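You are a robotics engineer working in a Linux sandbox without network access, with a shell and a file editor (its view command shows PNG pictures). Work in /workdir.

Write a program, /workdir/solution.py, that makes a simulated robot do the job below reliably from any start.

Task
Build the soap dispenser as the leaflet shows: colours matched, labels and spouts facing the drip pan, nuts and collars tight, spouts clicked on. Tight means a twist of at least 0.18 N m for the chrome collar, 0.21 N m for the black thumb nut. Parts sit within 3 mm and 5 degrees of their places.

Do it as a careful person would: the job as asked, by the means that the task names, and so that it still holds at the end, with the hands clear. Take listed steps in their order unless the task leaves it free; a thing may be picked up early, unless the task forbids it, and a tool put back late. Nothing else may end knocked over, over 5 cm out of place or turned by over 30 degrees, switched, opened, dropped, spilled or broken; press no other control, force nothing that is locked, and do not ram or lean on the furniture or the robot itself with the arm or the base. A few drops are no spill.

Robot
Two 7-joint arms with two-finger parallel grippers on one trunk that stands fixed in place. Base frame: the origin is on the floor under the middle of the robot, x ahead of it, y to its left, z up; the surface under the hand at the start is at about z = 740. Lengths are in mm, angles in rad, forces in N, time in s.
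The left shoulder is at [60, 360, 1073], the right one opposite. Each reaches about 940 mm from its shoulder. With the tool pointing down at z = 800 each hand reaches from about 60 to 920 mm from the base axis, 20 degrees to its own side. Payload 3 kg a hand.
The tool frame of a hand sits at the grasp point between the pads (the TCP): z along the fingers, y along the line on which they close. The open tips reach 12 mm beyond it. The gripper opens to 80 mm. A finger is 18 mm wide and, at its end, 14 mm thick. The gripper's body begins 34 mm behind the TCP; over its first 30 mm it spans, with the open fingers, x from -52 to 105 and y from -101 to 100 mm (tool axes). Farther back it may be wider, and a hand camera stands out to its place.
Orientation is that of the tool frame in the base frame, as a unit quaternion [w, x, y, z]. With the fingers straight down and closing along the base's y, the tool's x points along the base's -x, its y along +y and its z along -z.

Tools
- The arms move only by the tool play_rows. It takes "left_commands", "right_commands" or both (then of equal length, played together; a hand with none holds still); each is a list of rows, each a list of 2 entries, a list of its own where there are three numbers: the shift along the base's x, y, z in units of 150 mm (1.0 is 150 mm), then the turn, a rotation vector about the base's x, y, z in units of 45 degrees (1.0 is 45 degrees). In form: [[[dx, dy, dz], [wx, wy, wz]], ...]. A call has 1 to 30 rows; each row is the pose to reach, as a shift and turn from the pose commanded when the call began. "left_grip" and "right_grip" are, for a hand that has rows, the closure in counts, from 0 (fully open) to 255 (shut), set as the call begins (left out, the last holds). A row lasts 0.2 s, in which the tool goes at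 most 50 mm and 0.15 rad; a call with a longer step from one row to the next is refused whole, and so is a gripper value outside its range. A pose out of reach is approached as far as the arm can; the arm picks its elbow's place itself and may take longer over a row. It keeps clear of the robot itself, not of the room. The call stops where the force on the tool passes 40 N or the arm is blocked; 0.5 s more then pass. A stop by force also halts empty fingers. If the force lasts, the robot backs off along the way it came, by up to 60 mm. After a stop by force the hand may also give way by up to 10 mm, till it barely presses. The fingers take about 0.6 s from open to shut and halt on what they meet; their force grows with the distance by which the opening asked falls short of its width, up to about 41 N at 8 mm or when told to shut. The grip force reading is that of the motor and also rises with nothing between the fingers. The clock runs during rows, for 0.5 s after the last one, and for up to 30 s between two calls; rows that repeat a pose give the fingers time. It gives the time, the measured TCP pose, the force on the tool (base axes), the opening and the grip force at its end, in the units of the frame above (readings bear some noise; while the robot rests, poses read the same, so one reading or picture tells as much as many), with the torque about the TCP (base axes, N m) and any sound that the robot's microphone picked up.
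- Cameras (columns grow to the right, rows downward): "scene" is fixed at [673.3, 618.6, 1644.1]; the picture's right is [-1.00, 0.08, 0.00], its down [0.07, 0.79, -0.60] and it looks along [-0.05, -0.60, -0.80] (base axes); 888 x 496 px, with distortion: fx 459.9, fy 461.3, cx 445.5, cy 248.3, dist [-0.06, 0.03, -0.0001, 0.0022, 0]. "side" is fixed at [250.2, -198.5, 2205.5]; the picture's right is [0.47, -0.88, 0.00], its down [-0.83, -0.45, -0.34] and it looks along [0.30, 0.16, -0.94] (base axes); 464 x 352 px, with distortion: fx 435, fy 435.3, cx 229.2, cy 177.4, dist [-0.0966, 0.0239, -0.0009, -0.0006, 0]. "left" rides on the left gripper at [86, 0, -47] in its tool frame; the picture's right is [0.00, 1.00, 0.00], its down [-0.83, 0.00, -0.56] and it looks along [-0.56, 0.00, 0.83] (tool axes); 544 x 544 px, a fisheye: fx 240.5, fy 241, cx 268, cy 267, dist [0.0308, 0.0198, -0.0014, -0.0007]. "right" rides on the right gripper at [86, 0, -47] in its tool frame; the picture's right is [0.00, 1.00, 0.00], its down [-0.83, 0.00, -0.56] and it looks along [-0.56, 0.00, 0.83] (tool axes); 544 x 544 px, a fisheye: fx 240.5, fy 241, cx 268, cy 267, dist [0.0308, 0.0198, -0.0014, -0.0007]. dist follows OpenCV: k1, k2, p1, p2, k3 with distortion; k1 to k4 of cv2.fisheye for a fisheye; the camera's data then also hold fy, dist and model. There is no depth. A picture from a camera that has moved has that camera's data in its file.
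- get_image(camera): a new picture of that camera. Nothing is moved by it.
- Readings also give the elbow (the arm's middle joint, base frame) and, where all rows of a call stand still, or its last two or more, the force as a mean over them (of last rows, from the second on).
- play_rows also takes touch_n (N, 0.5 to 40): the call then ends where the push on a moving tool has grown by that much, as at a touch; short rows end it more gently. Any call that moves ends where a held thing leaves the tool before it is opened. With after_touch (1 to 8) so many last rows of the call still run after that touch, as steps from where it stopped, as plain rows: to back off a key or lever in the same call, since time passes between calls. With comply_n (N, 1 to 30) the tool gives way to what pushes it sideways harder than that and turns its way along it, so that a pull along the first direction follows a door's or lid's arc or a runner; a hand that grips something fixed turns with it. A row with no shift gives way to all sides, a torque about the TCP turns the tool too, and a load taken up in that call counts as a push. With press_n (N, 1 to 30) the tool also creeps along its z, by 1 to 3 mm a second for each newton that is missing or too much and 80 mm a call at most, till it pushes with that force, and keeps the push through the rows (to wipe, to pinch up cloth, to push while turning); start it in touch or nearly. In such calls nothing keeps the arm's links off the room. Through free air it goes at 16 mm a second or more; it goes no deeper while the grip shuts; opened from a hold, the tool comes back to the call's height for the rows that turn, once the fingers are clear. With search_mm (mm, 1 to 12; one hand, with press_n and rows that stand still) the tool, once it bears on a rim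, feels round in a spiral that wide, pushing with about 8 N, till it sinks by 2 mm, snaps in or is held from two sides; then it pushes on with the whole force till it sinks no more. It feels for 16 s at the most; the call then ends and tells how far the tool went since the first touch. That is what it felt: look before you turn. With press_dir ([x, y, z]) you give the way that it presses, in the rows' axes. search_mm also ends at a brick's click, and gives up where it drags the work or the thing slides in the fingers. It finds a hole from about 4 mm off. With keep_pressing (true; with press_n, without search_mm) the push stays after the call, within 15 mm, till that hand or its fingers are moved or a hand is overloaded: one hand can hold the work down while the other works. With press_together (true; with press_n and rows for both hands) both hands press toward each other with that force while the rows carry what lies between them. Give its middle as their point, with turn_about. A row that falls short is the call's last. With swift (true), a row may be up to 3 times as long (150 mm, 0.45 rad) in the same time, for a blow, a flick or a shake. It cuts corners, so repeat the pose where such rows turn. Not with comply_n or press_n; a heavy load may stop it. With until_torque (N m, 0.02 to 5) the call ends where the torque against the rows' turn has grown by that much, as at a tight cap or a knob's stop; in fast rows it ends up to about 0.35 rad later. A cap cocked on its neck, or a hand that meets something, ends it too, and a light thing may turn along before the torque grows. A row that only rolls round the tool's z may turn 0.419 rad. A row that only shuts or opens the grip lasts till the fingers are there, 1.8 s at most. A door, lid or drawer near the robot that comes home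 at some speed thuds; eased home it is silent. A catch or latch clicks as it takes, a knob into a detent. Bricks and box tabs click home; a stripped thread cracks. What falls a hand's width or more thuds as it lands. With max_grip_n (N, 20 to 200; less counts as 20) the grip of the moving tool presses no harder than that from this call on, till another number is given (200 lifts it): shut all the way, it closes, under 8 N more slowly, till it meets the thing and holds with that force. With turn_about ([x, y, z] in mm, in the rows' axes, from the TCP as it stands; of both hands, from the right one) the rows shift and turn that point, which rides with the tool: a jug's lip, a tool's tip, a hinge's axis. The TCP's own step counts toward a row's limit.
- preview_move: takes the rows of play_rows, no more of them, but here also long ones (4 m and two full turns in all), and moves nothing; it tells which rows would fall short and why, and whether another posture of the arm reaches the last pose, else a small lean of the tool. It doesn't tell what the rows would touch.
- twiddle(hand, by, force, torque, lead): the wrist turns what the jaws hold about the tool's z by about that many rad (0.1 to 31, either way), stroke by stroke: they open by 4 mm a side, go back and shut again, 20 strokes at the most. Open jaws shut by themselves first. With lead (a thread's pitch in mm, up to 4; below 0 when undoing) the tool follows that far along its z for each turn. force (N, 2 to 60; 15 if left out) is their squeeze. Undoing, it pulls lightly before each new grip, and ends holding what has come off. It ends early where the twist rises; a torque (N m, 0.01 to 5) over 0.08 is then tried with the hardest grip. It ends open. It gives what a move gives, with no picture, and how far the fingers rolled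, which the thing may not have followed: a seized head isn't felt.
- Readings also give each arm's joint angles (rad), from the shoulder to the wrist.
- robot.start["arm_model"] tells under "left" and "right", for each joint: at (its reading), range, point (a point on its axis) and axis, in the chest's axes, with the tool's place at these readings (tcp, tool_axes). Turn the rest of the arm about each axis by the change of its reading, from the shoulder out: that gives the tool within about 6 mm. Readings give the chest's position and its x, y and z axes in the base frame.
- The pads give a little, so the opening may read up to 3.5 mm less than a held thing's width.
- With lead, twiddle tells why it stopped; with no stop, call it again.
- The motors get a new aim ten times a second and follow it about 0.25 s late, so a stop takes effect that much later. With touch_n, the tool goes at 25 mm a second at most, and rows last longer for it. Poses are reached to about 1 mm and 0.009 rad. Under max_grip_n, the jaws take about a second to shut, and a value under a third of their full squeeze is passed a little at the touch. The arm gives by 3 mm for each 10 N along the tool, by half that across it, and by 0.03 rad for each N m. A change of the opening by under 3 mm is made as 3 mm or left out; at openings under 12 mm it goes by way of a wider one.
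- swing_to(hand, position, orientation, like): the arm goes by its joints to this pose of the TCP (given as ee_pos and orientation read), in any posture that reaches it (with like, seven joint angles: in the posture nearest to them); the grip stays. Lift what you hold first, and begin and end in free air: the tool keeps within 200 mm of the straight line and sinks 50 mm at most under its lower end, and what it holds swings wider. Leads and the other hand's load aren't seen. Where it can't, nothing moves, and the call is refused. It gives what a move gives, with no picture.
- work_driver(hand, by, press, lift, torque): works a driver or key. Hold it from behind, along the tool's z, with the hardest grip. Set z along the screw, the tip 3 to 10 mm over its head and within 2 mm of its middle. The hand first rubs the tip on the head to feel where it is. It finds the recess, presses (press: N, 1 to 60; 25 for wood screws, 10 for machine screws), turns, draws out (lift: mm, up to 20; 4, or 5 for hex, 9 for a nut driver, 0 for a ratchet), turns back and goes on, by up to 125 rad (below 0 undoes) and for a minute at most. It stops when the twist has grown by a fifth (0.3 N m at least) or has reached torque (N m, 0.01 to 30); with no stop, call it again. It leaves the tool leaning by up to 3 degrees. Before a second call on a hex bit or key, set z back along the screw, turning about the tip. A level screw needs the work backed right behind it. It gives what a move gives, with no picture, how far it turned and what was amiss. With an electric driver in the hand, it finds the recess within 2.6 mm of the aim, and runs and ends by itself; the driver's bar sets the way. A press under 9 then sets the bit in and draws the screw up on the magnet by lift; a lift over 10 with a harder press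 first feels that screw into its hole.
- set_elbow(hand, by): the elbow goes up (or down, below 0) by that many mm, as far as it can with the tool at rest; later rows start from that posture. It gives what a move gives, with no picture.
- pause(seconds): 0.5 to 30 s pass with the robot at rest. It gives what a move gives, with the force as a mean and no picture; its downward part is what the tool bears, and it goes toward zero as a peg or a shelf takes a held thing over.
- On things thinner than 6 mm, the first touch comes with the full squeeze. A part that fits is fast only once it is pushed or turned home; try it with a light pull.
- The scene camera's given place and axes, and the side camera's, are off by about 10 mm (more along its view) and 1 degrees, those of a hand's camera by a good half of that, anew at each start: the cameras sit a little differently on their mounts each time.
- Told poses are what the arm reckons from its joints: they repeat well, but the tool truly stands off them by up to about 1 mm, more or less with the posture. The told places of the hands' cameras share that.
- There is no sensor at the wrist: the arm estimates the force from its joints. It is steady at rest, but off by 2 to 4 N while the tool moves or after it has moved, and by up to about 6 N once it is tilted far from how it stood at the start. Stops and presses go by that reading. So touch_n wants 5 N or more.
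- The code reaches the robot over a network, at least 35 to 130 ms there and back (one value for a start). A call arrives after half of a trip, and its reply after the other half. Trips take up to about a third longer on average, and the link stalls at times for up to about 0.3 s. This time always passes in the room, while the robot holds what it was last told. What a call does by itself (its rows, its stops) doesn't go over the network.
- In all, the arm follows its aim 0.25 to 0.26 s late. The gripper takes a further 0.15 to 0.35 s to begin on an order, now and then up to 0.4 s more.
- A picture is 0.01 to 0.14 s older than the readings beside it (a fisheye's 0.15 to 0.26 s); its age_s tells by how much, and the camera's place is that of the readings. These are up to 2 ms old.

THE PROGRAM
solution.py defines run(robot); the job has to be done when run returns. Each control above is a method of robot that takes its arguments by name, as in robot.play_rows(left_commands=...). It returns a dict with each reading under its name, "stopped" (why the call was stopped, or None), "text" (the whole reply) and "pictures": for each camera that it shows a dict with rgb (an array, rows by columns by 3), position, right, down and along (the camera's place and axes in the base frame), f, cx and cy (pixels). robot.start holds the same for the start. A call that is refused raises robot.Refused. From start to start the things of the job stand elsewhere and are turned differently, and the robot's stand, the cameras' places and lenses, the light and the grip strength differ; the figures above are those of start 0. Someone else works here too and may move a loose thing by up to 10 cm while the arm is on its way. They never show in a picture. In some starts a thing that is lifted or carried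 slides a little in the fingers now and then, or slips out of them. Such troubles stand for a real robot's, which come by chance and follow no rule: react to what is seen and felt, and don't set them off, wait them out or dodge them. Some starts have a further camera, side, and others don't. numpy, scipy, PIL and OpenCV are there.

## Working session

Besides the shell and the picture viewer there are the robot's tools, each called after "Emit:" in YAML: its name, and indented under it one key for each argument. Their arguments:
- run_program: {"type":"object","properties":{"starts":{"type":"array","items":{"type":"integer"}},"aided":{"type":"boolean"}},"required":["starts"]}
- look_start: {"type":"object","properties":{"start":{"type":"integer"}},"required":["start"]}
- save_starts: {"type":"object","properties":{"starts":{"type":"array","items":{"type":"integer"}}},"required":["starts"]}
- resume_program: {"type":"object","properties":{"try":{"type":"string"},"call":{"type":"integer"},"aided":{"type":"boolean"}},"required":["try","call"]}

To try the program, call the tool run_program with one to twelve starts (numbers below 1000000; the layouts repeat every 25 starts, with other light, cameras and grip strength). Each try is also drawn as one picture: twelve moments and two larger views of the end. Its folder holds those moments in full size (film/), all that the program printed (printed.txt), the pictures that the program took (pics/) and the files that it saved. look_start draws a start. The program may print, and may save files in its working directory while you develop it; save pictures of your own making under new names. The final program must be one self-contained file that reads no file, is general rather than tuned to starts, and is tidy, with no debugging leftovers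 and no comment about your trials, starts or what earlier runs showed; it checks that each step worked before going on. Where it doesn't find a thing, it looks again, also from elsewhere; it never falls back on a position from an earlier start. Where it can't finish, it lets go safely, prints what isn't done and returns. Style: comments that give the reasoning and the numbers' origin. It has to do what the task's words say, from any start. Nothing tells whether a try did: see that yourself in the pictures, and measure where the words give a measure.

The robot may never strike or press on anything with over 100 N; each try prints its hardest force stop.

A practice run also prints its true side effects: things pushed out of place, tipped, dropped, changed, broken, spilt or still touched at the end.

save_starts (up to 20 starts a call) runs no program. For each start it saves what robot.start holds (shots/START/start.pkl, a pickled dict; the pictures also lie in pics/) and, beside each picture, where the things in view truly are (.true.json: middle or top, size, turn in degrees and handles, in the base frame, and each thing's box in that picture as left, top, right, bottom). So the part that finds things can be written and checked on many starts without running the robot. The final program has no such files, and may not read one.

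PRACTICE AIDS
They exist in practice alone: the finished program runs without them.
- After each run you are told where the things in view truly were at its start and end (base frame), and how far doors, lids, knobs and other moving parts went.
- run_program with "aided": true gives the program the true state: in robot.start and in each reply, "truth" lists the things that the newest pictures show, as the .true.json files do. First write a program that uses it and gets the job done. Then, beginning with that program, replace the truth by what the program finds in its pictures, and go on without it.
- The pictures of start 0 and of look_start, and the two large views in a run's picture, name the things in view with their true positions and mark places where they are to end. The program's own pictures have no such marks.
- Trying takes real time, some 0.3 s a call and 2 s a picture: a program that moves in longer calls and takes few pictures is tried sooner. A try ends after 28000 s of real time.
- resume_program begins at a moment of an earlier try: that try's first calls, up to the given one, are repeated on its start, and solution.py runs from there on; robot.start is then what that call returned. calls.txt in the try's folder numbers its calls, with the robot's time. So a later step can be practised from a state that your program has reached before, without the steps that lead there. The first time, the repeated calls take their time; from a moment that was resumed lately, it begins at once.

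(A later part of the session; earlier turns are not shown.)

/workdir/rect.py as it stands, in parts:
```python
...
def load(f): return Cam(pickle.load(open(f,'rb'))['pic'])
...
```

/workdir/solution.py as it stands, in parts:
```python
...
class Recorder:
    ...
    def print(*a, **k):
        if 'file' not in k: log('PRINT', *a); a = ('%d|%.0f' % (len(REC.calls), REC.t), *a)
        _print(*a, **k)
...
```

Emit:
run_program:
  starts: [0,1,2,3,4,5,6,7]
  aided: true

```text
start 0: the program ran to its end; ended at 1317 s after 677 calls; force stops 4, the hardest at 40 N; side effects: none; picture: runs/017_start0/film.png
truly, at the start (base frame, mm): white drip pan middle [623.0, -60.0, 755.0], turned -90.0 degrees; steel grid middle [674.0, -449.0, 758.0], turned -89.0 degrees; green flask middle [791.0, 227.0, 803.0], turned -113.0 degrees; green name tile middle [628.0, 285.0, 762.0], turned -90.0 degrees; white pump middle [858.0, -290.0, 812.0], turned -90.0 degrees; orange flask middle [853.0, 295.0, 803.0], turned -90.0 degrees; orange name tile middle [628.0, 145.0, 762.0], turned -90.0 degrees; white pump middle [858.0, -345.0, 812.0], turned -90.0 degrees; purple flask middle [785.0, 141.0, 803.0], turned 82.0 degrees; purple name tile middle [628.0, 215.0, 762.0], turned -90.0 degrees; white pump middle [858.0, -400.0, 812.0], turned -90.0 degrees; steel locking bar middle [871.0, -60.0, 762.0], turned -90.0 degrees; chrome collar middle [602.0, 357.0, 749.0], turned 118.0 degrees; green spout middle [576.0, -377.0, 749.0], turned -104.0 degrees; chrome collar middle [771.0, 309.0, 757.0], turned 61.0 degrees; orange spout middle [717.0, -270.0, 759.0], turned -57.0 degrees
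truly, at the end (base frame, mm): white drip pan middle [724.0, 151.0, 767.0], turned -76.0 degrees; steel grid middle [725.0, 150.0, 774.0], turned 104.0 degrees; green flask middle [773.0, 237.0, 815.0], turned -76.0 degrees; green name tile middle [740.0, 228.0, 774.0], turned -76.0 degrees; white pump middle [859.0, -289.0, 812.0], turned -90.0 degrees; orange flask middle [790.0, 167.0, 815.0], turned -77.0 degrees; orange name tile middle [759.0, 159.0, 774.0], turned -76.0 degrees; white pump middle [859.0, -344.0, 812.0], turned -90.0 degrees; purple flask middle [808.0, 97.0, 815.0], turned -76.0 degrees; purple name tile middle [774.0, 88.0, 774.0], turned -76.0 degrees; white pump middle [859.0, -399.0, 812.0], turned -90.0 degrees; steel locking bar middle [791.0, 168.0, 853.0], turned 104.0 degrees; chrome collar middle [602.0, 357.0, 749.0], turned 118.0 degrees; green spout middle [576.0, -377.0, 749.0], turned -104.0 degrees; chrome collar middle [769.0, 335.0, 756.0], turned 57.0 degrees; orange spout middle [718.0, -270.0, 759.0], turned -57.0 degrees
313|583 nut: it is not where it was
386|744 nut: it is nowhere to be seen
458|886 nut: it is nowhere to be seen
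532|1032 nut: it is nowhere to be seen
604|1167 nut: it is nowhere to be seen
676|1306 nut: it is nowhere to be seen
676|1306 Stopped: the nut could not be put in its place.
677|1317 Not done: bar, green tile, orange tile, pump, pump, pump, green flask, orange flask, pan, grid, green spout, orange spout, purple spout, nut, nut, collar, collar, collar.
t 1317 calls 677 pics 229 wall 1830 cpu 205

start 1: the program ran to its end; ended at 515 s after 257 calls; force stops 0; side effects: none; picture: runs/017_start1/film.png
truly, at the start (base frame, mm): white drip pan middle [623.0, -60.0, 755.0], turned -90.0 degrees; steel grid middle [611.0, -406.0, 758.0], turned 62.0 degrees; green flask middle [853.0, 220.0, 803.0], turned -90.0 degrees; green name tile middle [628.0, 285.0, 762.0], turned -90.0 degrees; white pump middle [858.0, -290.0, 812.0], turned -90.0 degrees; orange flask middle [718.0, 363.0, 795.0], turned -176.0 degrees; orange name tile middle [628.0, 145.0, 762.0], turned -90.0 degrees; white pump middle [858.0, -345.0, 812.0], turned -90.0 degrees; purple flask middle [794.0, 146.0, 803.0], turned -68.0 degrees; purple name tile middle [628.0, 215.0, 762.0], turned -90.0 degrees; white pump middle [858.0, -400.0, 812.0], turned -90.0 degrees; steel locking bar middle [871.0, -60.0, 762.0], turned -90.0 degrees; chrome collar middle [780.0, 347.0, 749.0], turned -42.0 degrees; green spout middle [755.0, -390.0, 759.0], turned -7.0 degrees; chrome collar middle [849.0, 309.0, 757.0], turned -115.0 degrees; orange spout middle [723.0, -260.0, 759.0], turned -87.0 degrees
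truly, at the end (base frame, mm): white drip pan middle [714.0, -60.0, 767.0], turned -90.0 degrees; steel grid middle [614.0, -398.0, 758.0], turned 60.0 degrees; green flask middle [853.0, 220.0, 803.0], turned -90.0 degrees; green name tile middle [628.0, 285.0, 762.0], turned -90.0 degrees; white pump middle [858.0, -290.0, 812.0], turned -90.0 degrees; orange flask middle [718.0, 363.0, 795.0], turned -176.0 degrees; orange name tile middle [628.0, 145.0, 762.0], turned -90.0 degrees; white pump middle [858.0, -345.0, 812.0], turned -90.0 degrees; purple flask middle [794.0, 146.0, 803.0], turned -68.0 degrees; purple name tile middle [628.0, 215.0, 762.0], turned -90.0 degrees; white pump middle [858.0, -400.0, 812.0], turned -90.0 degrees; steel locking bar middle [871.0, -60.0, 762.0], turned -90.0 degrees; chrome collar middle [780.0, 347.0, 749.0], turned -42.0 degrees; green spout middle [755.0, -390.0, 759.0], turned -7.0 degrees; chrome collar middle [849.0, 309.0, 757.0], turned -115.0 degrees; orange spout middle [723.0, -260.0, 759.0], turned -87.0 degrees
80|146 grid: it slipped out of the fingers
124|236 grid: the jaws shut to 0.0 mm, not 4
157|307 grid: the jaws shut to 0.0 mm, not 4
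190|380 grid: the jaws shut to 0.0 mm, not 4
223|445 grid: the jaws shut to 0.0 mm, not 4
256|510 grid: the jaws shut to 0.0 mm, not 4
256|510 Stopped: the grid could not be put in its place.
257|515 Not done: bar, green tile, orange tile, purple tile, pump, pump, pump, green flask, orange flask, purple flask, grid, green spout, orange spout, purple spout, nut, nut, collar, collar, collar.
t 515 calls 257 pics 86 wall 647 cpu 55

start 2: the program ran to its end; ended at 1743 s after 868 calls; force stops 1, the hardest at 40 N; side effects: none; picture: runs/017_start2/film.png
truly, at the start (base frame, mm): white drip pan middle [600.0, -23.0, 755.0], turned -101.0 degrees; steel grid middle [665.0, -323.0, 758.0], turned 82.0 degrees; green flask middle [855.0, 186.0, 803.0], turned 128.0 degrees; green name tile middle [628.0, 285.0, 762.0], turned -90.0 degrees; white pump middle [858.0, -290.0, 812.0], turned -90.0 degrees; orange flask middle [800.0, 312.0, 803.0], turned 163.0 degrees; orange name tile middle [628.0, 145.0, 762.0], turned -90.0 degrees; white pump middle [858.0, -345.0, 812.0], turned -90.0 degrees; purple flask middle [958.0, 297.0, 795.0], turned -84.0 degrees; purple name tile middle [628.0, 215.0, 762.0], turned -90.0 degrees; white pump middle [858.0, -400.0, 812.0], turned -90.0 degrees; steel locking bar middle [871.0, -60.0, 762.0], turned -90.0 degrees; chrome collar middle [773.0, 150.0, 757.0], turned -90.0 degrees; green spout middle [771.0, -359.0, 759.0], turned 38.0 degrees; chrome collar middle [692.0, 169.0, 757.0], turned -31.0 degrees; orange spout middle [750.0, -275.0, 759.0], turned -90.0 degrees
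truly, at the end (base frame, mm): white drip pan middle [728.0, 95.0, 767.0], turned -75.0 degrees; steel grid middle [729.0, 96.0, 774.0], turned 105.0 degrees; green flask middle [775.0, 183.0, 815.0], turned -75.0 degrees; green name tile middle [741.0, 174.0, 774.0], turned -75.0 degrees; white pump middle [858.0, -290.0, 812.0], turned -90.0 degrees; orange flask middle [794.0, 114.0, 815.0], turned -75.0 degrees; orange name tile middle [760.0, 104.0, 774.0], turned -75.0 degrees; white pump middle [858.0, -345.0, 812.0], turned -90.0 degrees; purple flask middle [812.0, 44.0, 815.0], turned -75.0 degrees; purple name tile middle [779.0, 35.0, 774.0], turned -75.0 degrees; white pump middle [858.0, -400.0, 812.0], turned -90.0 degrees; steel locking bar middle [792.0, 114.0, 853.0], turned 105.0 degrees; chrome collar middle [745.0, 270.0, 757.0], turned -112.0 degrees; green spout middle [772.0, -359.0, 759.0], turned 38.0 degrees; chrome collar middle [650.0, 192.0, 757.0], turned -18.0 degrees; orange spout middle [750.0, -275.0, 759.0], turned -90.0 degrees
137|254 green flask: it slipped out of the fingers
344|607 green flask: it does not go in
497|895 nut: it is not where it was
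570|1064 nut: it is nowhere to be seen
644|1227 nut: it is nowhere to be seen
720|1397 nut: it is nowhere to be seen
793|1563 nut: it is nowhere to be seen
867|1724 nut: it is nowhere to be seen
867|1724 Stopped: the nut could not be put in its place.
868|1742 Not done: bar, green tile, orange tile, pump, pump, pump, green flask, orange flask, pan, grid, green spout, orange spout, purple spout, nut, nut, collar, collar, collar.
t 1742 calls 868 pics 261 wall 2544 cpu 302

start 3: the program ran to its end; ended at 1456 s after 751 calls; force stops 2, the hardest at 40 N; side effects: none; picture: runs/017_start3/film.png
truly, at the start (base frame, mm): white drip pan middle [617.0, 7.0, 755.0], turned -109.0 degrees; steel grid middle [671.0, -326.0, 758.0], turned 93.0 degrees; green flask middle [877.0, 272.0, 803.0], turned 53.0 degrees; green name tile middle [628.0, 285.0, 762.0], turned -90.0 degrees; white pump middle [858.0, -290.0, 812.0], turned -90.0 degrees; orange flask middle [760.0, 365.0, 795.0], turned 147.0 degrees; orange name tile middle [628.0, 145.0, 762.0], turned -90.0 degrees; white pump middle [858.0, -345.0, 812.0], turned -90.0 degrees; purple flask middle [951.0, 222.0, 795.0], turned -92.0 degrees; purple name tile middle [628.0, 215.0, 762.0], turned -90.0 degrees; white pump middle [858.0, -400.0, 812.0], turned -90.0 degrees; steel locking bar middle [871.0, -60.0, 762.0], turned -90.0 degrees; chrome collar middle [773.0, 150.0, 757.0], turned -90.0 degrees; green spout middle [788.0, -441.0, 759.0], turned -58.0 degrees; chrome collar middle [824.0, 168.0, 757.0], turned -177.0 degrees; orange spout middle [623.0, -155.0, 759.0], turned 13.0 degrees
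truly, at the end (base frame, mm): white drip pan middle [741.0, -40.0, 767.0], turned -100.0 degrees; steel grid middle [742.0, -41.0, 774.0], turned 80.0 degrees; green flask middle [824.0, 19.0, 816.0], turned -100.0 degrees; green name tile middle [787.0, 25.0, 774.0], turned -100.0 degrees; white pump middle [858.0, -290.0, 812.0], turned -90.0 degrees; orange flask middle [815.0, -52.0, 819.0], turned -100.0 degrees; orange name tile middle [775.0, -47.0, 774.0], turned -100.0 degrees; white pump middle [858.0, -345.0, 812.0], turned -90.0 degrees; purple flask middle [790.0, -121.0, 820.0], turned -100.0 degrees; purple name tile middle [763.0, -118.0, 774.0], turned -100.0 degrees; white pump middle [858.0, -400.0, 812.0], turned -90.0 degrees; steel locking bar middle [822.0, -53.0, 858.0], turned -94.0 degrees; chrome collar middle [773.0, 150.0, 757.0], turned -90.0 degrees; green spout middle [789.0, -441.0, 759.0], turned -58.0 degrees; chrome collar middle [824.0, 168.0, 757.0], turned -177.0 degrees; orange spout middle [624.0, -155.0, 759.0], turned 13.0 degrees
195|346 bar: it slipped out of the fingers
276|512 bar: it is not where it was
377|715 nut: it is not where it was
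454|874 nut: it is nowhere to be seen
527|1038 nut: it is nowhere to be seen
601|1172 nut: it is nowhere to be seen
677|1309 nut: it is nowhere to be seen
750|1445 nut: it is nowhere to be seen
750|1445 Stopped: the nut could not be put in its place.
751|1456 Not done: bar, green tile, orange tile, pump, pump, pump, green flask, orange flask, pan, green spout, orange spout, purple spout, nut, nut, collar, collar, collar.
t 1456 calls 751 pics 266 wall 1843 cpu 200

start 4: the program ran to its end; ended at 714 s after 343 calls; force stops 0; side effects: none; picture: runs/017_start4/film.png
truly, at the start (base frame, mm): white drip pan middle [623.0, -60.0, 755.0], turned -90.0 degrees; steel grid middle [628.0, -320.0, 758.0], turned -90.0 degrees; green flask middle [861.0, 160.0, 803.0], turned -92.0 degrees; green name tile middle [628.0, 285.0, 762.0], turned -90.0 degrees; white pump middle [858.0, -290.0, 812.0], turned -90.0 degrees; orange flask middle [807.0, 287.0, 803.0], turned -98.0 degrees; orange name tile middle [628.0, 145.0, 762.0], turned -90.0 degrees; white pump middle [858.0, -345.0, 812.0], turned -90.0 degrees; purple flask middle [932.0, 233.0, 800.0], turned -134.0 degrees; purple name tile middle [628.0, 215.0, 762.0], turned -90.0 degrees; white pump middle [858.0, -400.0, 812.0], turned -90.0 degrees; steel locking bar middle [871.0, -60.0, 762.0], turned -90.0 degrees; chrome collar middle [724.0, 179.0, 757.0], turned 170.0 degrees; green spout middle [844.0, -545.0, 751.0], turned 66.0 degrees; chrome collar middle [798.0, 156.0, 757.0], turned 50.0 degrees; orange spout middle [787.0, -271.0, 759.0], turned -49.0 degrees
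truly, at the end (base frame, mm): white drip pan middle [713.0, -60.0, 767.0], turned -90.0 degrees; steel grid middle [713.0, -61.0, 774.0], turned -90.0 degrees; green flask middle [861.0, 160.0, 803.0], turned -92.0 degrees; green name tile middle [748.0, 15.0, 778.0], turned -90.0 degrees; white pump middle [858.0, -290.0, 812.0], turned -90.0 degrees; orange flask middle [807.0, 287.0, 803.0], turned -98.0 degrees; orange name tile middle [749.0, -61.0, 774.0], turned -90.0 degrees; white pump middle [858.0, -345.0, 812.0], turned -90.0 degrees; purple flask middle [932.0, 233.0, 800.0], turned -134.0 degrees; purple name tile middle [748.0, -132.0, 774.0], turned -90.0 degrees; white pump middle [858.0, -400.0, 812.0], turned -90.0 degrees; steel locking bar middle [861.0, -65.0, 762.0], turned -85.0 degrees; chrome collar middle [724.0, 179.0, 757.0], turned 170.0 degrees; green spout middle [844.0, -545.0, 751.0], turned 66.0 degrees; chrome collar middle [798.0, 156.0, 757.0], turned 50.0 degrees; orange spout middle [787.0, -271.0, 759.0], turned -50.0 degrees
134|243 bar: it slipped out of the fingers
168|327 bar: the hand met something on its way down
198|414 bar: the hand met something on its way down
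297|616 bar: the jaws shut to 0.0 mm, not 46
316|654 bar: the jaws shut to 0.0 mm, not 46
337|695 bar: the jaws shut to 0.0 mm, not 46
337|695 green flask: the bar could not be put in its place
338|700 green flask: the left hand did not get there (None)
339|703 green flask: the left hand did not get there (None)
340|706 green flask: the left hand did not get there (None)
341|708 green flask: the left hand did not get there (None)
342|711 green flask: the left hand did not get there (None)
342|711 Stopped: the green flask could not be put in its place.
343|713 Not done: bar, pump, pump, pump, green flask, orange flask, purple flask, green spout, orange spout, purple spout, nut, nut, collar, collar, collar.
t 713 calls 343 pics 111 wall 863 cpu 94

start 5: the program ran to its end; ended at 663 s after 386 calls; force stops 0; side effects: none; picture: runs/017_start5/film.png
truly, at the start (base frame, mm): white drip pan middle [610.0, -79.0, 755.0], turned 105.0 degrees; steel grid middle [628.0, -320.0, 758.0], turned -90.0 degrees; green flask middle [894.0, 246.0, 803.0], turned -135.0 degrees; green name tile middle [628.0, 285.0, 762.0], turned -90.0 degrees; white pump middle [858.0, -290.0, 812.0], turned -90.0 degrees; orange flask middle [684.0, 167.0, 803.0], turned -48.0 degrees; orange name tile middle [628.0, 145.0, 762.0], turned -90.0 degrees; white pump middle [858.0, -345.0, 812.0], turned -90.0 degrees; purple flask middle [853.0, 145.0, 803.0], turned -90.0 degrees; purple name tile middle [628.0, 215.0, 762.0], turned -90.0 degrees; white pump middle [858.0, -400.0, 812.0], turned -90.0 degrees; steel locking bar middle [871.0, -60.0, 762.0], turned -90.0 degrees; chrome collar middle [773.0, 150.0, 757.0], turned -90.0 degrees; green spout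 middle [756.0, -493.0, 751.0], turned -123.0 degrees; chrome collar middle [589.0, 208.0, 757.0], turned 172.0 degrees; orange spout middle [702.0, -278.0, 759.0], turned -88.0 degrees
truly, at the end (base frame, mm): white drip pan middle [769.0, -52.0, 767.0], turned 156.0 degrees; steel grid middle [771.0, -52.0, 774.0], turned -24.0 degrees; green flask middle [733.0, 40.0, 815.0], turned -24.0 degrees; green name tile middle [718.0, 8.0, 774.0], turned -24.0 degrees; white pump middle [859.0, -290.0, 812.0], turned -90.0 degrees; orange flask middle [798.0, 11.0, 815.0], turned -24.0 degrees; orange name tile middle [784.0, -20.0, 774.0], turned -24.0 degrees; white pump middle [859.0, -345.0, 812.0], turned -90.0 degrees; purple flask middle [863.0, -19.0, 815.0], turned -24.0 degrees; purple name tile middle [846.0, -49.0, 778.0], turned -23.0 degrees; white pump middle [859.0, -400.0, 812.0], turned -90.0 degrees; steel locking bar middle [797.0, 11.0, 853.0], turned 156.0 degrees; chrome collar middle [756.0, 202.0, 757.0], turned -139.0 degrees; green spout middle [756.0, -493.0, 751.0], turned -123.0 degrees; chrome collar middle [590.0, 208.0, 757.0], turned 173.0 degrees; orange spout middle [703.0, -277.0, 759.0], turned -88.0 degrees
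385|653 nut: it does not sit in its place
385|653 nut: no hand can get at it
385|653 nut: no hand can get at it
385|653 nut: no hand can get at it
385|653 nut: no hand can get at it
385|653 nut: no hand can get at it
385|653 Stopped: the nut could not be put in its place.
386|663 Not done: pump, pump, pump, green spout, orange spout, purple spout, nut, nut, collar, collar, collar.
t 663 calls 386 pics 58 wall 1089 cpu 62

start 6: the program ran to its end; ended at 163 s after 82 calls; force stops 0; side effects: none; picture: runs/017_start6/film.png
truly, at the start (base frame, mm): white drip pan middle [642.0, -59.0, 755.0], turned -91.0 degrees; steel grid middle [628.0, -320.0, 758.0], turned -90.0 degrees; green flask middle [659.0, 356.0, 795.0], turned -177.0 degrees; green name tile middle [628.0, 285.0, 762.0], turned -90.0 degrees; white pump middle [858.0, -290.0, 812.0], turned -90.0 degrees; orange flask middle [892.0, 297.0, 803.0], turned -176.0 degrees; orange name tile middle [628.0, 145.0, 762.0], turned -90.0 degrees; white pump middle [858.0, -345.0, 812.0], turned -90.0 degrees; purple flask middle [818.0, 144.0, 803.0], turned 140.0 degrees; purple name tile middle [628.0, 215.0, 762.0], turned -90.0 degrees; white pump middle [858.0, -400.0, 812.0], turned -90.0 degrees; steel locking bar middle [871.0, -60.0, 762.0], turned -90.0 degrees; chrome collar middle [822.0, 265.0, 757.0], turned 12.0 degrees; green spout middle [779.0, -429.0, 759.0], turned -106.0 degrees; chrome collar middle [705.0, 297.0, 757.0], turned 176.0 degrees; orange spout middle [749.0, -278.0, 759.0], turned 13.0 degrees
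truly, at the end (base frame, mm): white drip pan middle [714.0, -60.0, 767.0], turned -90.0 degrees; steel grid middle [714.0, -60.0, 774.0], turned -90.0 degrees; green flask middle [659.0, 356.0, 795.0], turned -177.0 degrees; green name tile middle [628.0, 285.0, 762.0], turned -90.0 degrees; white pump middle [858.0, -290.0, 812.0], turned -90.0 degrees; orange flask middle [892.0, 297.0, 803.0], turned -176.0 degrees; orange name tile middle [628.0, 145.0, 762.0], turned -90.0 degrees; white pump middle [858.0, -345.0, 812.0], turned -90.0 degrees; purple flask middle [818.0, 144.0, 803.0], turned 140.0 degrees; purple name tile middle [628.0, 215.0, 762.0], turned -90.0 degrees; white pump middle [858.0, -400.0, 812.0], turned -90.0 degrees; steel locking bar middle [871.0, -60.0, 762.0], turned -90.0 degrees; chrome collar middle [822.0, 265.0, 757.0], turned 12.0 degrees; green spout middle [779.0, -429.0, 759.0], turned -106.0 degrees; chrome collar middle [705.0, 297.0, 757.0], turned 176.0 degrees; orange spout middle [749.0, -278.0, 759.0], turned 13.0 degrees
76|154 green tile: the right hand did not get there (None)
77|155 green tile: the right hand did not get there (None)
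78|156 green tile: the right hand did not get there (None)
79|157 green tile: the right hand did not get there (None)
80|158 green tile: the right hand did not get there (None)
81|159 green tile: the right hand did not get there (None)
81|159 Stopped: the green tile could not be put in its place.
82|163 Not done: bar, green tile, orange tile, purple tile, pump, pump, pump, green flask, orange flask, purple flask, green spout, orange spout, purple spout, nut, nut, collar, collar, collar.
t 163 calls 82 pics 26 wall 337 cpu 54

start 7: the program ran to its end; ended at 334 s after 186 calls; force stops 0; side effects: none; picture: runs/017_start7/film.png
truly, at the start (base frame, mm): white drip pan middle [623.0, -10.0, 755.0], turned -90.0 degrees; steel grid middle [594.0, -354.0, 758.0], turned 86.0 degrees; green flask middle [768.0, 214.0, 803.0], turned 51.0 degrees; green name tile middle [628.0, 335.0, 762.0], turned -90.0 degrees; white pump middle [858.0, -240.0, 812.0], turned -90.0 degrees; orange flask middle [732.0, 440.0, 764.0], turned 36.0 degrees; orange name tile middle [628.0, 195.0, 762.0], turned -90.0 degrees; white pump middle [858.0, -295.0, 812.0], turned -90.0 degrees; purple flask middle [889.0, 188.0, 803.0], turned -163.0 degrees; purple name tile middle [628.0, 265.0, 762.0], turned -90.0 degrees; white pump middle [858.0, -350.0, 812.0], turned -90.0 degrees; steel locking bar middle [871.0, -10.0, 762.0], turned -90.0 degrees; chrome collar middle [779.0, 344.0, 757.0], turned -95.0 degrees; green spout middle [606.0, -221.0, 759.0], turned 75.0 degrees; chrome collar middle [774.0, 414.0, 749.0], turned -98.0 degrees; orange spout middle [776.0, -218.0, 759.0], turned -92.0 degrees
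truly, at the end (base frame, mm): white drip pan middle [714.0, -10.0, 767.0], turned -90.0 degrees; steel grid middle [714.0, -10.0, 774.0], turned 90.0 degrees; green flask middle [783.0, 62.0, 815.0], turned -90.0 degrees; green name tile middle [749.0, 65.0, 778.0], turned -90.0 degrees; white pump middle [858.0, -240.0, 812.0], turned -90.0 degrees; orange flask middle [732.0, 440.0, 764.0], turned 36.0 degrees; orange name tile middle [749.0, -10.0, 774.0], turned -90.0 degrees; white pump middle [858.0, -295.0, 812.0], turned -90.0 degrees; purple flask middle [889.0, 188.0, 803.0], turned -163.0 degrees; purple name tile middle [749.0, -79.0, 778.0], turned -90.0 degrees; white pump middle [858.0, -350.0, 812.0], turned -90.0 degrees; steel locking bar middle [683.0, 179.0, 756.0], turned -120.0 degrees; chrome collar middle [779.0, 344.0, 757.0], turned -95.0 degrees; green spout middle [606.0, -221.0, 759.0], turned 75.0 degrees; chrome collar middle [774.0, 414.0, 749.0], turned -98.0 degrees; orange spout middle [776.0, -218.0, 759.0], turned -92.0 degrees
185|312 orange flask: no hand can get at it
185|312 orange flask: no hand can get at it
185|312 orange flask: no hand can get at it
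185|312 orange flask: no hand can get at it
185|312 orange flask: no hand can get at it
185|312 orange flask: no hand can get at it
185|312 Stopped: the orange flask could not be put in its place.
186|334 Not done: bar, pump, pump, pump, orange flask, purple flask, green spout, orange spout, purple spout, nut, nut, collar, collar, collar.
t 334 calls 186 pics 41 wall 583 cpu 78
```

```bash
cd /workdir; grep -n "PLAN nut" runs/017_start5/log.txt | head -3; awk '/PLAN nut/{f=1} f' runs/017_start5/log.txt | cut -c1-150 | sed -n 1,75p
```

```text
310:290|464 PLAN nut 669.6,349.5,749.1 t2  left lean 2>0 w27/43 final cost 0.5
423:385|653 PLAN nut 742.6,68.0,773.5 t90 aside None
424:385|653 PLAN nut 742.6,68.0,773.5 t90 aside None
290|464 PLAN nut 669.6,349.5,749.1 t2  left lean 2>0 w27/43 final cost 0.5
291|469     l travel 19 670.1,349.7,821.6 d 0.6,0.4,-0.5 a0.1 F 1.2,-1.1,1.4 Mz-0.08 j-1.808 g43.0/0  
292|469   fit approach nut e0.66 d 0.1,-0.6,-0.0 r 0.0,-0.0,0.1  pic 50
293|470     l line 1 669.0,348.9,814.9 d -0.6,0.2,0.8 a0.1 F 0.0,-0.5,0.6 Mz0.00 j-1.810 g43.0/0  
294|473     l lower 12 669.7,348.3,756.7 d 0.1,-0.4,-0.4 a0.1 F -0.7,-1.0,0.9 Mz-0.10 j-1.836 g43.0/0  
295|475     l grip 1 669.7,348.4,756.7 d 0.0,0.1,0.0 a0.0 F -0.6,-1.1,0.7 Mz-0.10 j-1.836 g26.7/34  
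296|475     l line 1 669.5,348.4,771.0 d -0.2,-0.0,-0.7 a0.0 F 0.7,-0.9,-0.3 Mz0.00 j-1.841 g26.7/34  
297|479     l travel 16 783.8,70.6,900.2 d 0.2,0.2,-0.0 a0.6 F -0.5,-0.2,-0.8 Mz-0.19 j-0.082 g26.6/34  
298|479   fit check_hold nut e0.55 d -0.0,-0.0,0.5 r -0.2,-0.7,-0.0  pic 51
298|479   base e0.48
299|480     l line 1 784.2,70.0,896.8 d 0.6,-0.4,0.6 a0.4 F -0.1,-0.4,-0.1 Mz-0.11 j-0.066 g26.6/34  
300|481     l lower 3 783.0,70.1,885.1 d -0.6,-0.3,-0.1 a0.4 F 0.4,0.0,0.8 Mz-0.11 j-0.070 g26.6/34  
301|482     l lower 3 783.4,70.0,879.6 d -0.2,-0.4,9.4 a0.3 F 0.9,0.1,2.6 Mz-0.10 j-0.075 g26.6/34 3 (left hand): the force on the tool changed by as 
302|484     l lower 2 783.4,70.0,879.6 d -0.2,-0.4,9.4 a0.4 F 0.5,-0.2,2.8 Mz-0.07 j-0.075 g26.6/34 2 (left hand): the force on the tool changed by as
303|485     l grip 1 783.3,70.0,879.6 d -0.1,0.0,0.0 a0.3 F -0.7,-0.3,1.0 Mz-0.10 j-0.073 g38.6/0  
304|486     l line 6 783.4,70.6,944.2 d 0.1,0.6,-0.4 a0.0 F 0.3,-1.8,-1.2 Mz-0.05 j-0.056 g38.6/0  
305|486   fit verify nut e0.68 d 0.7,-0.9,0.0 r 0.0,0.0,-0.0  pic 52
305|486 TIGHTEN nut
306|489     l travel 11 783.5,70.5,922.0 d 0.2,-0.0,0.5 a0.1 F 0.0,-1.2,0.3 Mz-0.10 j1.166 g38.6/0  
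307|489   fit tighten nut e0.75 d 0.1,3.2,0.2 r 0.0,-0.0,-0.0  pic 53
308|492     l lower 11 783.2,70.6,871.4 d -0.1,0.1,-0.1 a0.2 F -0.1,-0.1,1.3 Mz-0.03 j1.155 g38.6/0  
309|493     l grip 1 783.1,70.8,871.2 d -0.1,0.2,-0.2 a0.5 F -1.5,0.4,0.8 Mz-0.01 j1.159 g27.4/34  
310|495     l <lambda> 13 783.3,70.5,871.1 d -0.0,-0.0,-0.4 a163.4 F -0.5,-0.9,0.5 Mz0.08 j0.510 g27.4/34 4 (left hand): the torque grew by the amount
311|498     l <lambda> 6 783.3,70.3,871.1 d -0.0,-0.2,-0.4 a0.2 F -0.5,-1.1,0.1 Mz0.00 j0.311 g27.4/35  
312|500     l grip 1 783.2,70.4,870.8 d -0.1,0.1,-0.3 a0.0 F 0.8,-1.4,0.5 Mz-0.03 j0.311 g37.4/0  
312|500 TWIST 50 0.01
313|501     l grip 1 783.2,70.4,870.9 d 0.0,-0.0,0.1 a0.0 F 0.8,-1.1,0.7 Mz-0.03 j0.311 g27.4/34  
314|504     l <lambda> 11 782.2,70.3,870.3 d -1.1,-0.2,-1.2 a0.5 F -3.5,-1.2,0.7 Mz-0.01 j-2.749 g27.4/34  
315|505     l <lambda> 6 783.3,70.6,870.2 d -0.0,0.1,-1.3 a0.4 F -4.9,-1.1,-1.5 Mz-0.08 j-2.941 g27.4/34  
316|507     l grip 1 783.4,70.6,870.3 d 0.1,-0.0,0.1 a0.1 F -1.6,-1.0,0.9 Mz-0.08 j-2.941 g37.4/0  
316|507 TWIST 247 0.00
317|510     l <lambda> 12 783.6,70.5,875.1 d 0.3,-0.0,3.6 a0.8 F -0.8,-1.0,0.0 Mz-0.11 j1.178 g37.4/0  
318|511     l grip 1 783.8,70.3,874.6 d 0.2,-0.2,-0.5 a0.7 F -0.6,-0.8,0.9 Mz-0.07 j1.168 g27.0/34  
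319|514     l <lambda> 13 784.2,70.5,873.2 d 0.9,-0.0,1.7 a0.7 F 4.6,-2.8,2.5 Mz0.03 j-2.723 g26.9/34  
320|516     l <lambda> 6 784.0,70.5,873.1 d 0.7,-0.0,1.6 a0.3 F 5.3,-3.1,5.4 Mz0.03 j-2.920 g26.9/34  
321|517     l grip 1 784.0,70.5,873.0 d -0.0,0.0,-0.1 a0.1 F -1.0,-0.3,1.0 Mz0.05 j-2.918 g36.8/0  
321|517 TWIST 495 -0.05
322|520     l <lambda> 12 781.5,70.4,868.4 d -1.8,-0.1,-3.1 a0.6 F -1.5,-0.2,4.0 Mz-0.08 j1.178 g37.0/0  
323|522     l grip 1 782.2,69.9,868.6 d 0.7,-0.5,0.2 a0.4 F 1.8,-1.6,3.6 Mz-0.14 j1.173 g26.7/34  
324|525     l <lambda> 13 783.1,71.7,868.4 d -0.2,1.2,-3.1 a0.5 F 1.6,0.3,-5.4 Mz-0.13 j-2.730 g26.7/35  
325|526     l <lambda> 6 782.7,70.8,870.1 d -0.6,0.3,-1.4 a0.4 F -0.4,0.3,-9.4 Mz-0.04 j-2.923 g26.7/34  
326|528     l grip 1 782.2,70.5,870.7 d -0.5,-0.3,0.6 a0.2 F -0.7,-0.3,1.4 Mz-0.04 j-2.923 g36.6/0  
326|528 TWIST 743 0.00
327|531     l <lambda> 12 784.0,70.6,874.9 d 0.7,0.1,3.4 a0.7 F 1.4,-1.6,1.0 Mz-0.12 j1.189 g36.6/0  
328|532     l grip 1 783.8,71.7,874.2 d -0.2,1.1,-0.7 a0.7 F -1.1,2.1,0.3 Mz-0.10 j1.175 g26.7/34  
329|535     l <lambda> 13 783.9,71.5,873.5 d 0.6,1.0,2.0 a0.4 F -4.2,4.9,3.0 Mz0.05 j-2.717 g26.6/34  
330|537     l <lambda> 6 784.0,71.4,873.3 d 0.7,0.9,1.8 a0.3 F -2.6,5.0,6.1 Mz-0.10 j-2.909 g26.6/34  
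331|538     l grip 1 783.9,71.4,873.4 d -0.1,-0.0,0.1 a0.0 F -0.7,-0.7,0.9 Mz-0.09 j-2.911 g36.6/0  
331|538 TWIST 990 0.05
332|541     l <lambda> 12 782.2,67.4,868.4 d -1.1,-3.1,-3.1 a0.5 F 0.8,0.8,2.3 Mz-0.05 j1.189 g36.6/0  
333|542     l grip 1 781.8,67.7,868.7 d -0.4,0.3,0.3 a0.7 F -1.5,1.0,2.5 Mz0.00 j1.176 g26.7/34  
334|546     l <lambda> 13 784.6,72.7,868.3 d 1.3,2.2,-3.2 a0.4 F 2.5,2.4,-1.9 Mz-0.09 j-2.717 g26.7/34  
335|548     l <lambda> 6 783.1,72.0,868.4 d -0.2,1.5,-3.1 a0.3 F 3.1,4.5,-6.8 Mz-0.01 j-2.915 g26.7/34  
336|549     l grip 1 782.9,71.8,868.4 d -0.2,-0.2,-0.0 a0.1 F 0.2,-0.8,1.0 Mz-0.01 j-2.915 g36.6/0  
336|549 TWIST 1238 0.00
337|552     l <lambda> 12 782.5,68.4,877.1 d -0.8,-2.1,5.6 a0.5 F -6.0,4.0,1.2 Mz-0.02 j1.189 g37.8/3  
338|554     l grip 1 782.4,69.9,876.5 d -0.1,1.5,-0.6 a0.2 F -4.3,5.6,0.7 Mz0.04 j1.189 g26.6/34  
339|557     l <lambda> 13 787.4,72.4,875.5 d 4.1,1.9,4.0 a0.7 F 5.0,5.9,3.9 Mz-0.25 j-2.709 g26.6/34  
340|560     l <lambda> 6 786.2,71.9,875.3 d 2.9,1.4,3.8 a0.5 F 12.2,10.6,9.0 Mz-0.16 j-2.904 g26.6/34  
341|561     l grip 1 786.2,72.0,875.2 d 0.0,0.1,-0.1 a0.1 F -0.3,0.5,-0.1 Mz-0.09 j-2.902 g37.4/0  
341|561 TWIST 1485 -0.07
342|564     l <lambda> 12 776.9,60.3,868.6 d -6.4,-10.2,-2.9 a0.9 F 1.2,-4.5,6.4 Mz-0.15 j1.182 g38.1/2  
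343|566     l grip 1 774.0,54.2,868.6 d -2.9,-6.1,-0.0 a0.4 F -0.6,0.3,2.7 Mz0.21 j1.192 g0.0/26 1 (left hand): the held thing left the tool; the comm
344|570     l <lambda> 13 781.1,69.1,872.3 d -2.2,-1.4,0.8 a0.4 F -9.7,-3.1,5.4 Mz0.06 j-2.704 g0.0/27  
345|572     l <lambda> 6 783.7,71.2,873.4 d 0.4,0.7,1.9 a0.6 F -10.2,0.1,7.7 Mz0.02 j-2.897 g0.0/26  
346|575     l grip 1 780.9,70.8,870.7 d -2.8,-0.4,-2.7 a0.5 F -2.3,-0.7,1.1 Mz-0.20 j-2.889 g37.0/0  
346|575 TWIST 1732 -0.15
347|578     l <lambda> 12 785.4,63.2,872.3 d 2.1,-7.3,0.8 a1.0 F -6.1,-14.6,2.3 Mz-0.35 j1.196 g37.4/1  
348|579     l grip 1 787.5,67.1,872.2 d 2.1,3.9,-0.1 a0.5 F -1.4,-9.1,2.1 Mz-0.09 j1.201 g0.0/27  
349|582     l <lambda> 13 784.1,74.7,870.0 d 0.8,4.2,-1.5 a0.6 F 0.4,-1.9,0.8 Mz-0.06 j-2.704 g0.0/27  
350|584     l <lambda> 6 783.4,71.6,872.1 d 0.1,1.1,0.6 a0.5 F 0.0,-0.2,0.7 Mz0.03 j-2.889 g0.0/26  
351|585     l grip 1 783.4,71.5,872.2 d -0.0,-0.1,0.1 a0.1 F 0.1,-0.1,0.5 Mz0.04 j-2.887 g37.0/0  
351|585 TWIST 1979 -0.05
352|588     l <lambda> 12 785.2,63.5,880.4 d 1.9,-7.0,8.9 a3.1 F 3.1,-9.8,10.8 Mz-0.85 j1.148 g34.7/0  
353|589     l grip 1 783.5,70.4,871.1 d -1.7,6.9,-9.3 a3.0 F -0.3,-0.3,1.7 Mz-0.05 j1.194 g0.0/26  
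```

View /workdir/runs/017_start5/film.png

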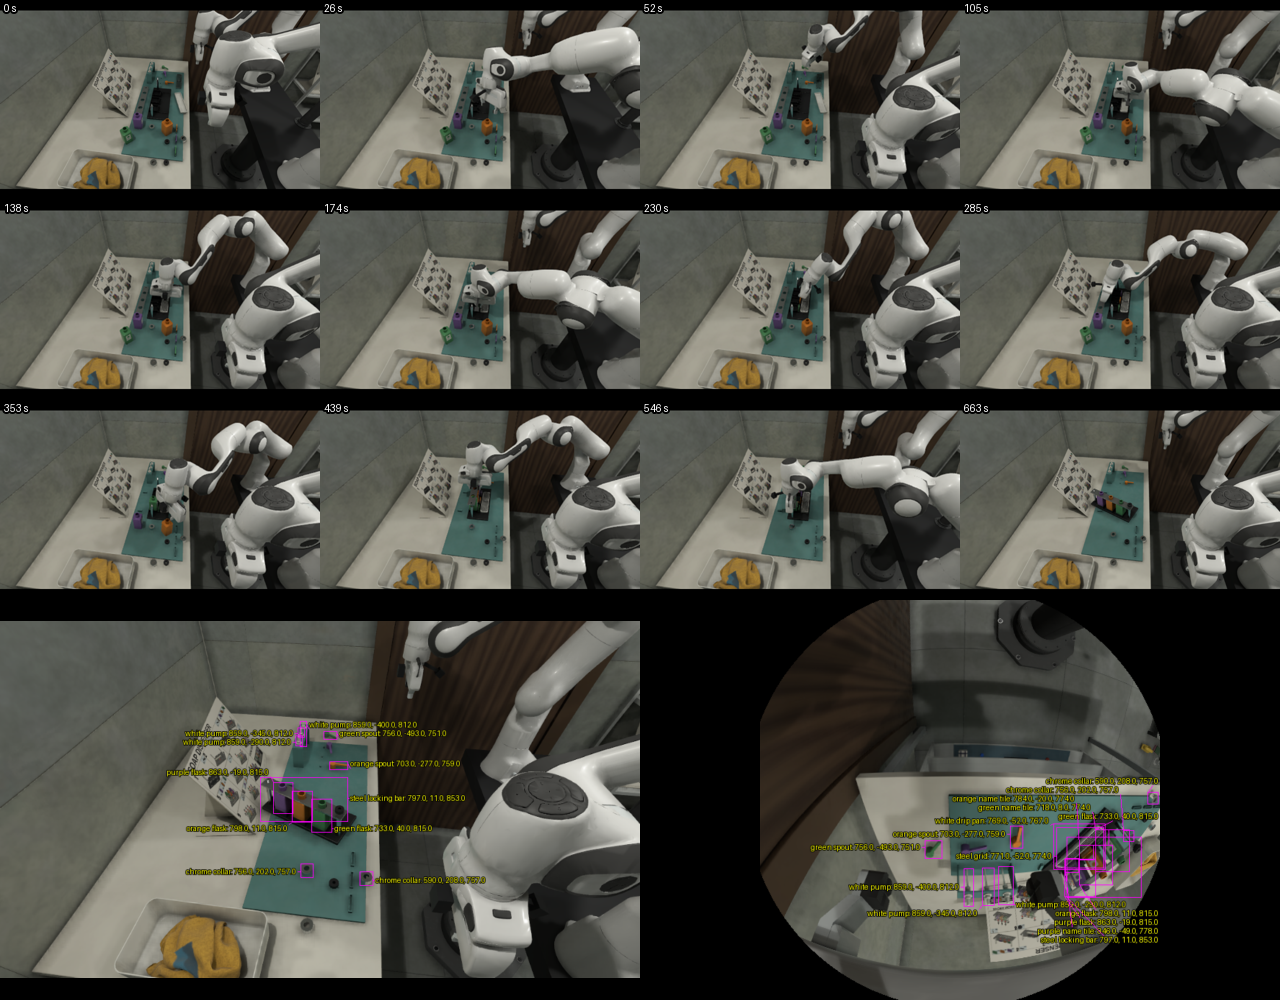

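```bash
cd /workdir && ls runs | tr '\n' ' '; grep -l twiddle runs/*/solution.py; for d in $(grep -l "twiddle\|until_torque" runs/0{0,1}[0-9]_*/solution.py | grep -v "01[67]_"); do echo "== $d"; grep -n "twiddle\|until_torque" $d | cut -c1-220; done; python - <<'E'
import pickle
s=pickle.load(open('/workdir/shots/0/start.pkl','rb'))
for h in ('left','right'): print(s['arm_model'][h]['range'])
E
```

```text
003_start0 004_start0 005_start0 006_start0 007_start0 007_start12 007_start20 007_start7 008_start0 009_start0 010_start0 011_start0 012_start0 013_start0 013_start1 013_start10 013_start11 013_start2 013_start3 013_start4 013_start5 013_start6 013_start7 013_start8 013_start9 014_start12 014_start13 014_start14 014_start15 014_start16 014_start17 014_start18 014_start19 014_start20 014_start21 014_start22 014_start23 015_start24 016_start0 016_start1 016_start2 016_start3 016_start4 016_start5 017_start0 017_start1 017_start2 017_start3 017_start4 017_start5 017_start6 017_start7 runs/009_start0/solution.py
== runs/009_start0/solution.py
281:        A.last=robot.twiddle(hand=h,**k); A.say(h,'twiddle'); print(A.last['text'][:0], [l for l in A.last['text'].split('\n') if not l.startswith(('left_','right_','chest','truth'))][:6]); A.cmd[h]=A.pose(h)
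== runs/010_start0/solution.py
295:        L=roll(A,h,3.0,.4,1.25,until_torque=.15)
== runs/011_start0/solution.py
296:            L=roll(A,h,1.1,.3,1.25,until_torque=.3)
== runs/012_start0/solution.py
306:            M=roll(A,h,2.2,.3,2.0,until_torque=.3)
[[-2.86234, 2.86234], [-1.72788, 1.72788], [-2.86234, 2.86234], [0.10472, 3.03687], [-2.86234, 2.86234], [-0.57596, 3.12414], [-3.64774, 2.07694]]
[[-2.86234, 2.86234], [-1.72788, 1.72788], [-2.86234, 2.86234], [0.10472, 3.03687], [-2.86234, 2.86234], [-0.57596, 3.12414], [-3.64774, 2.07694]]
```

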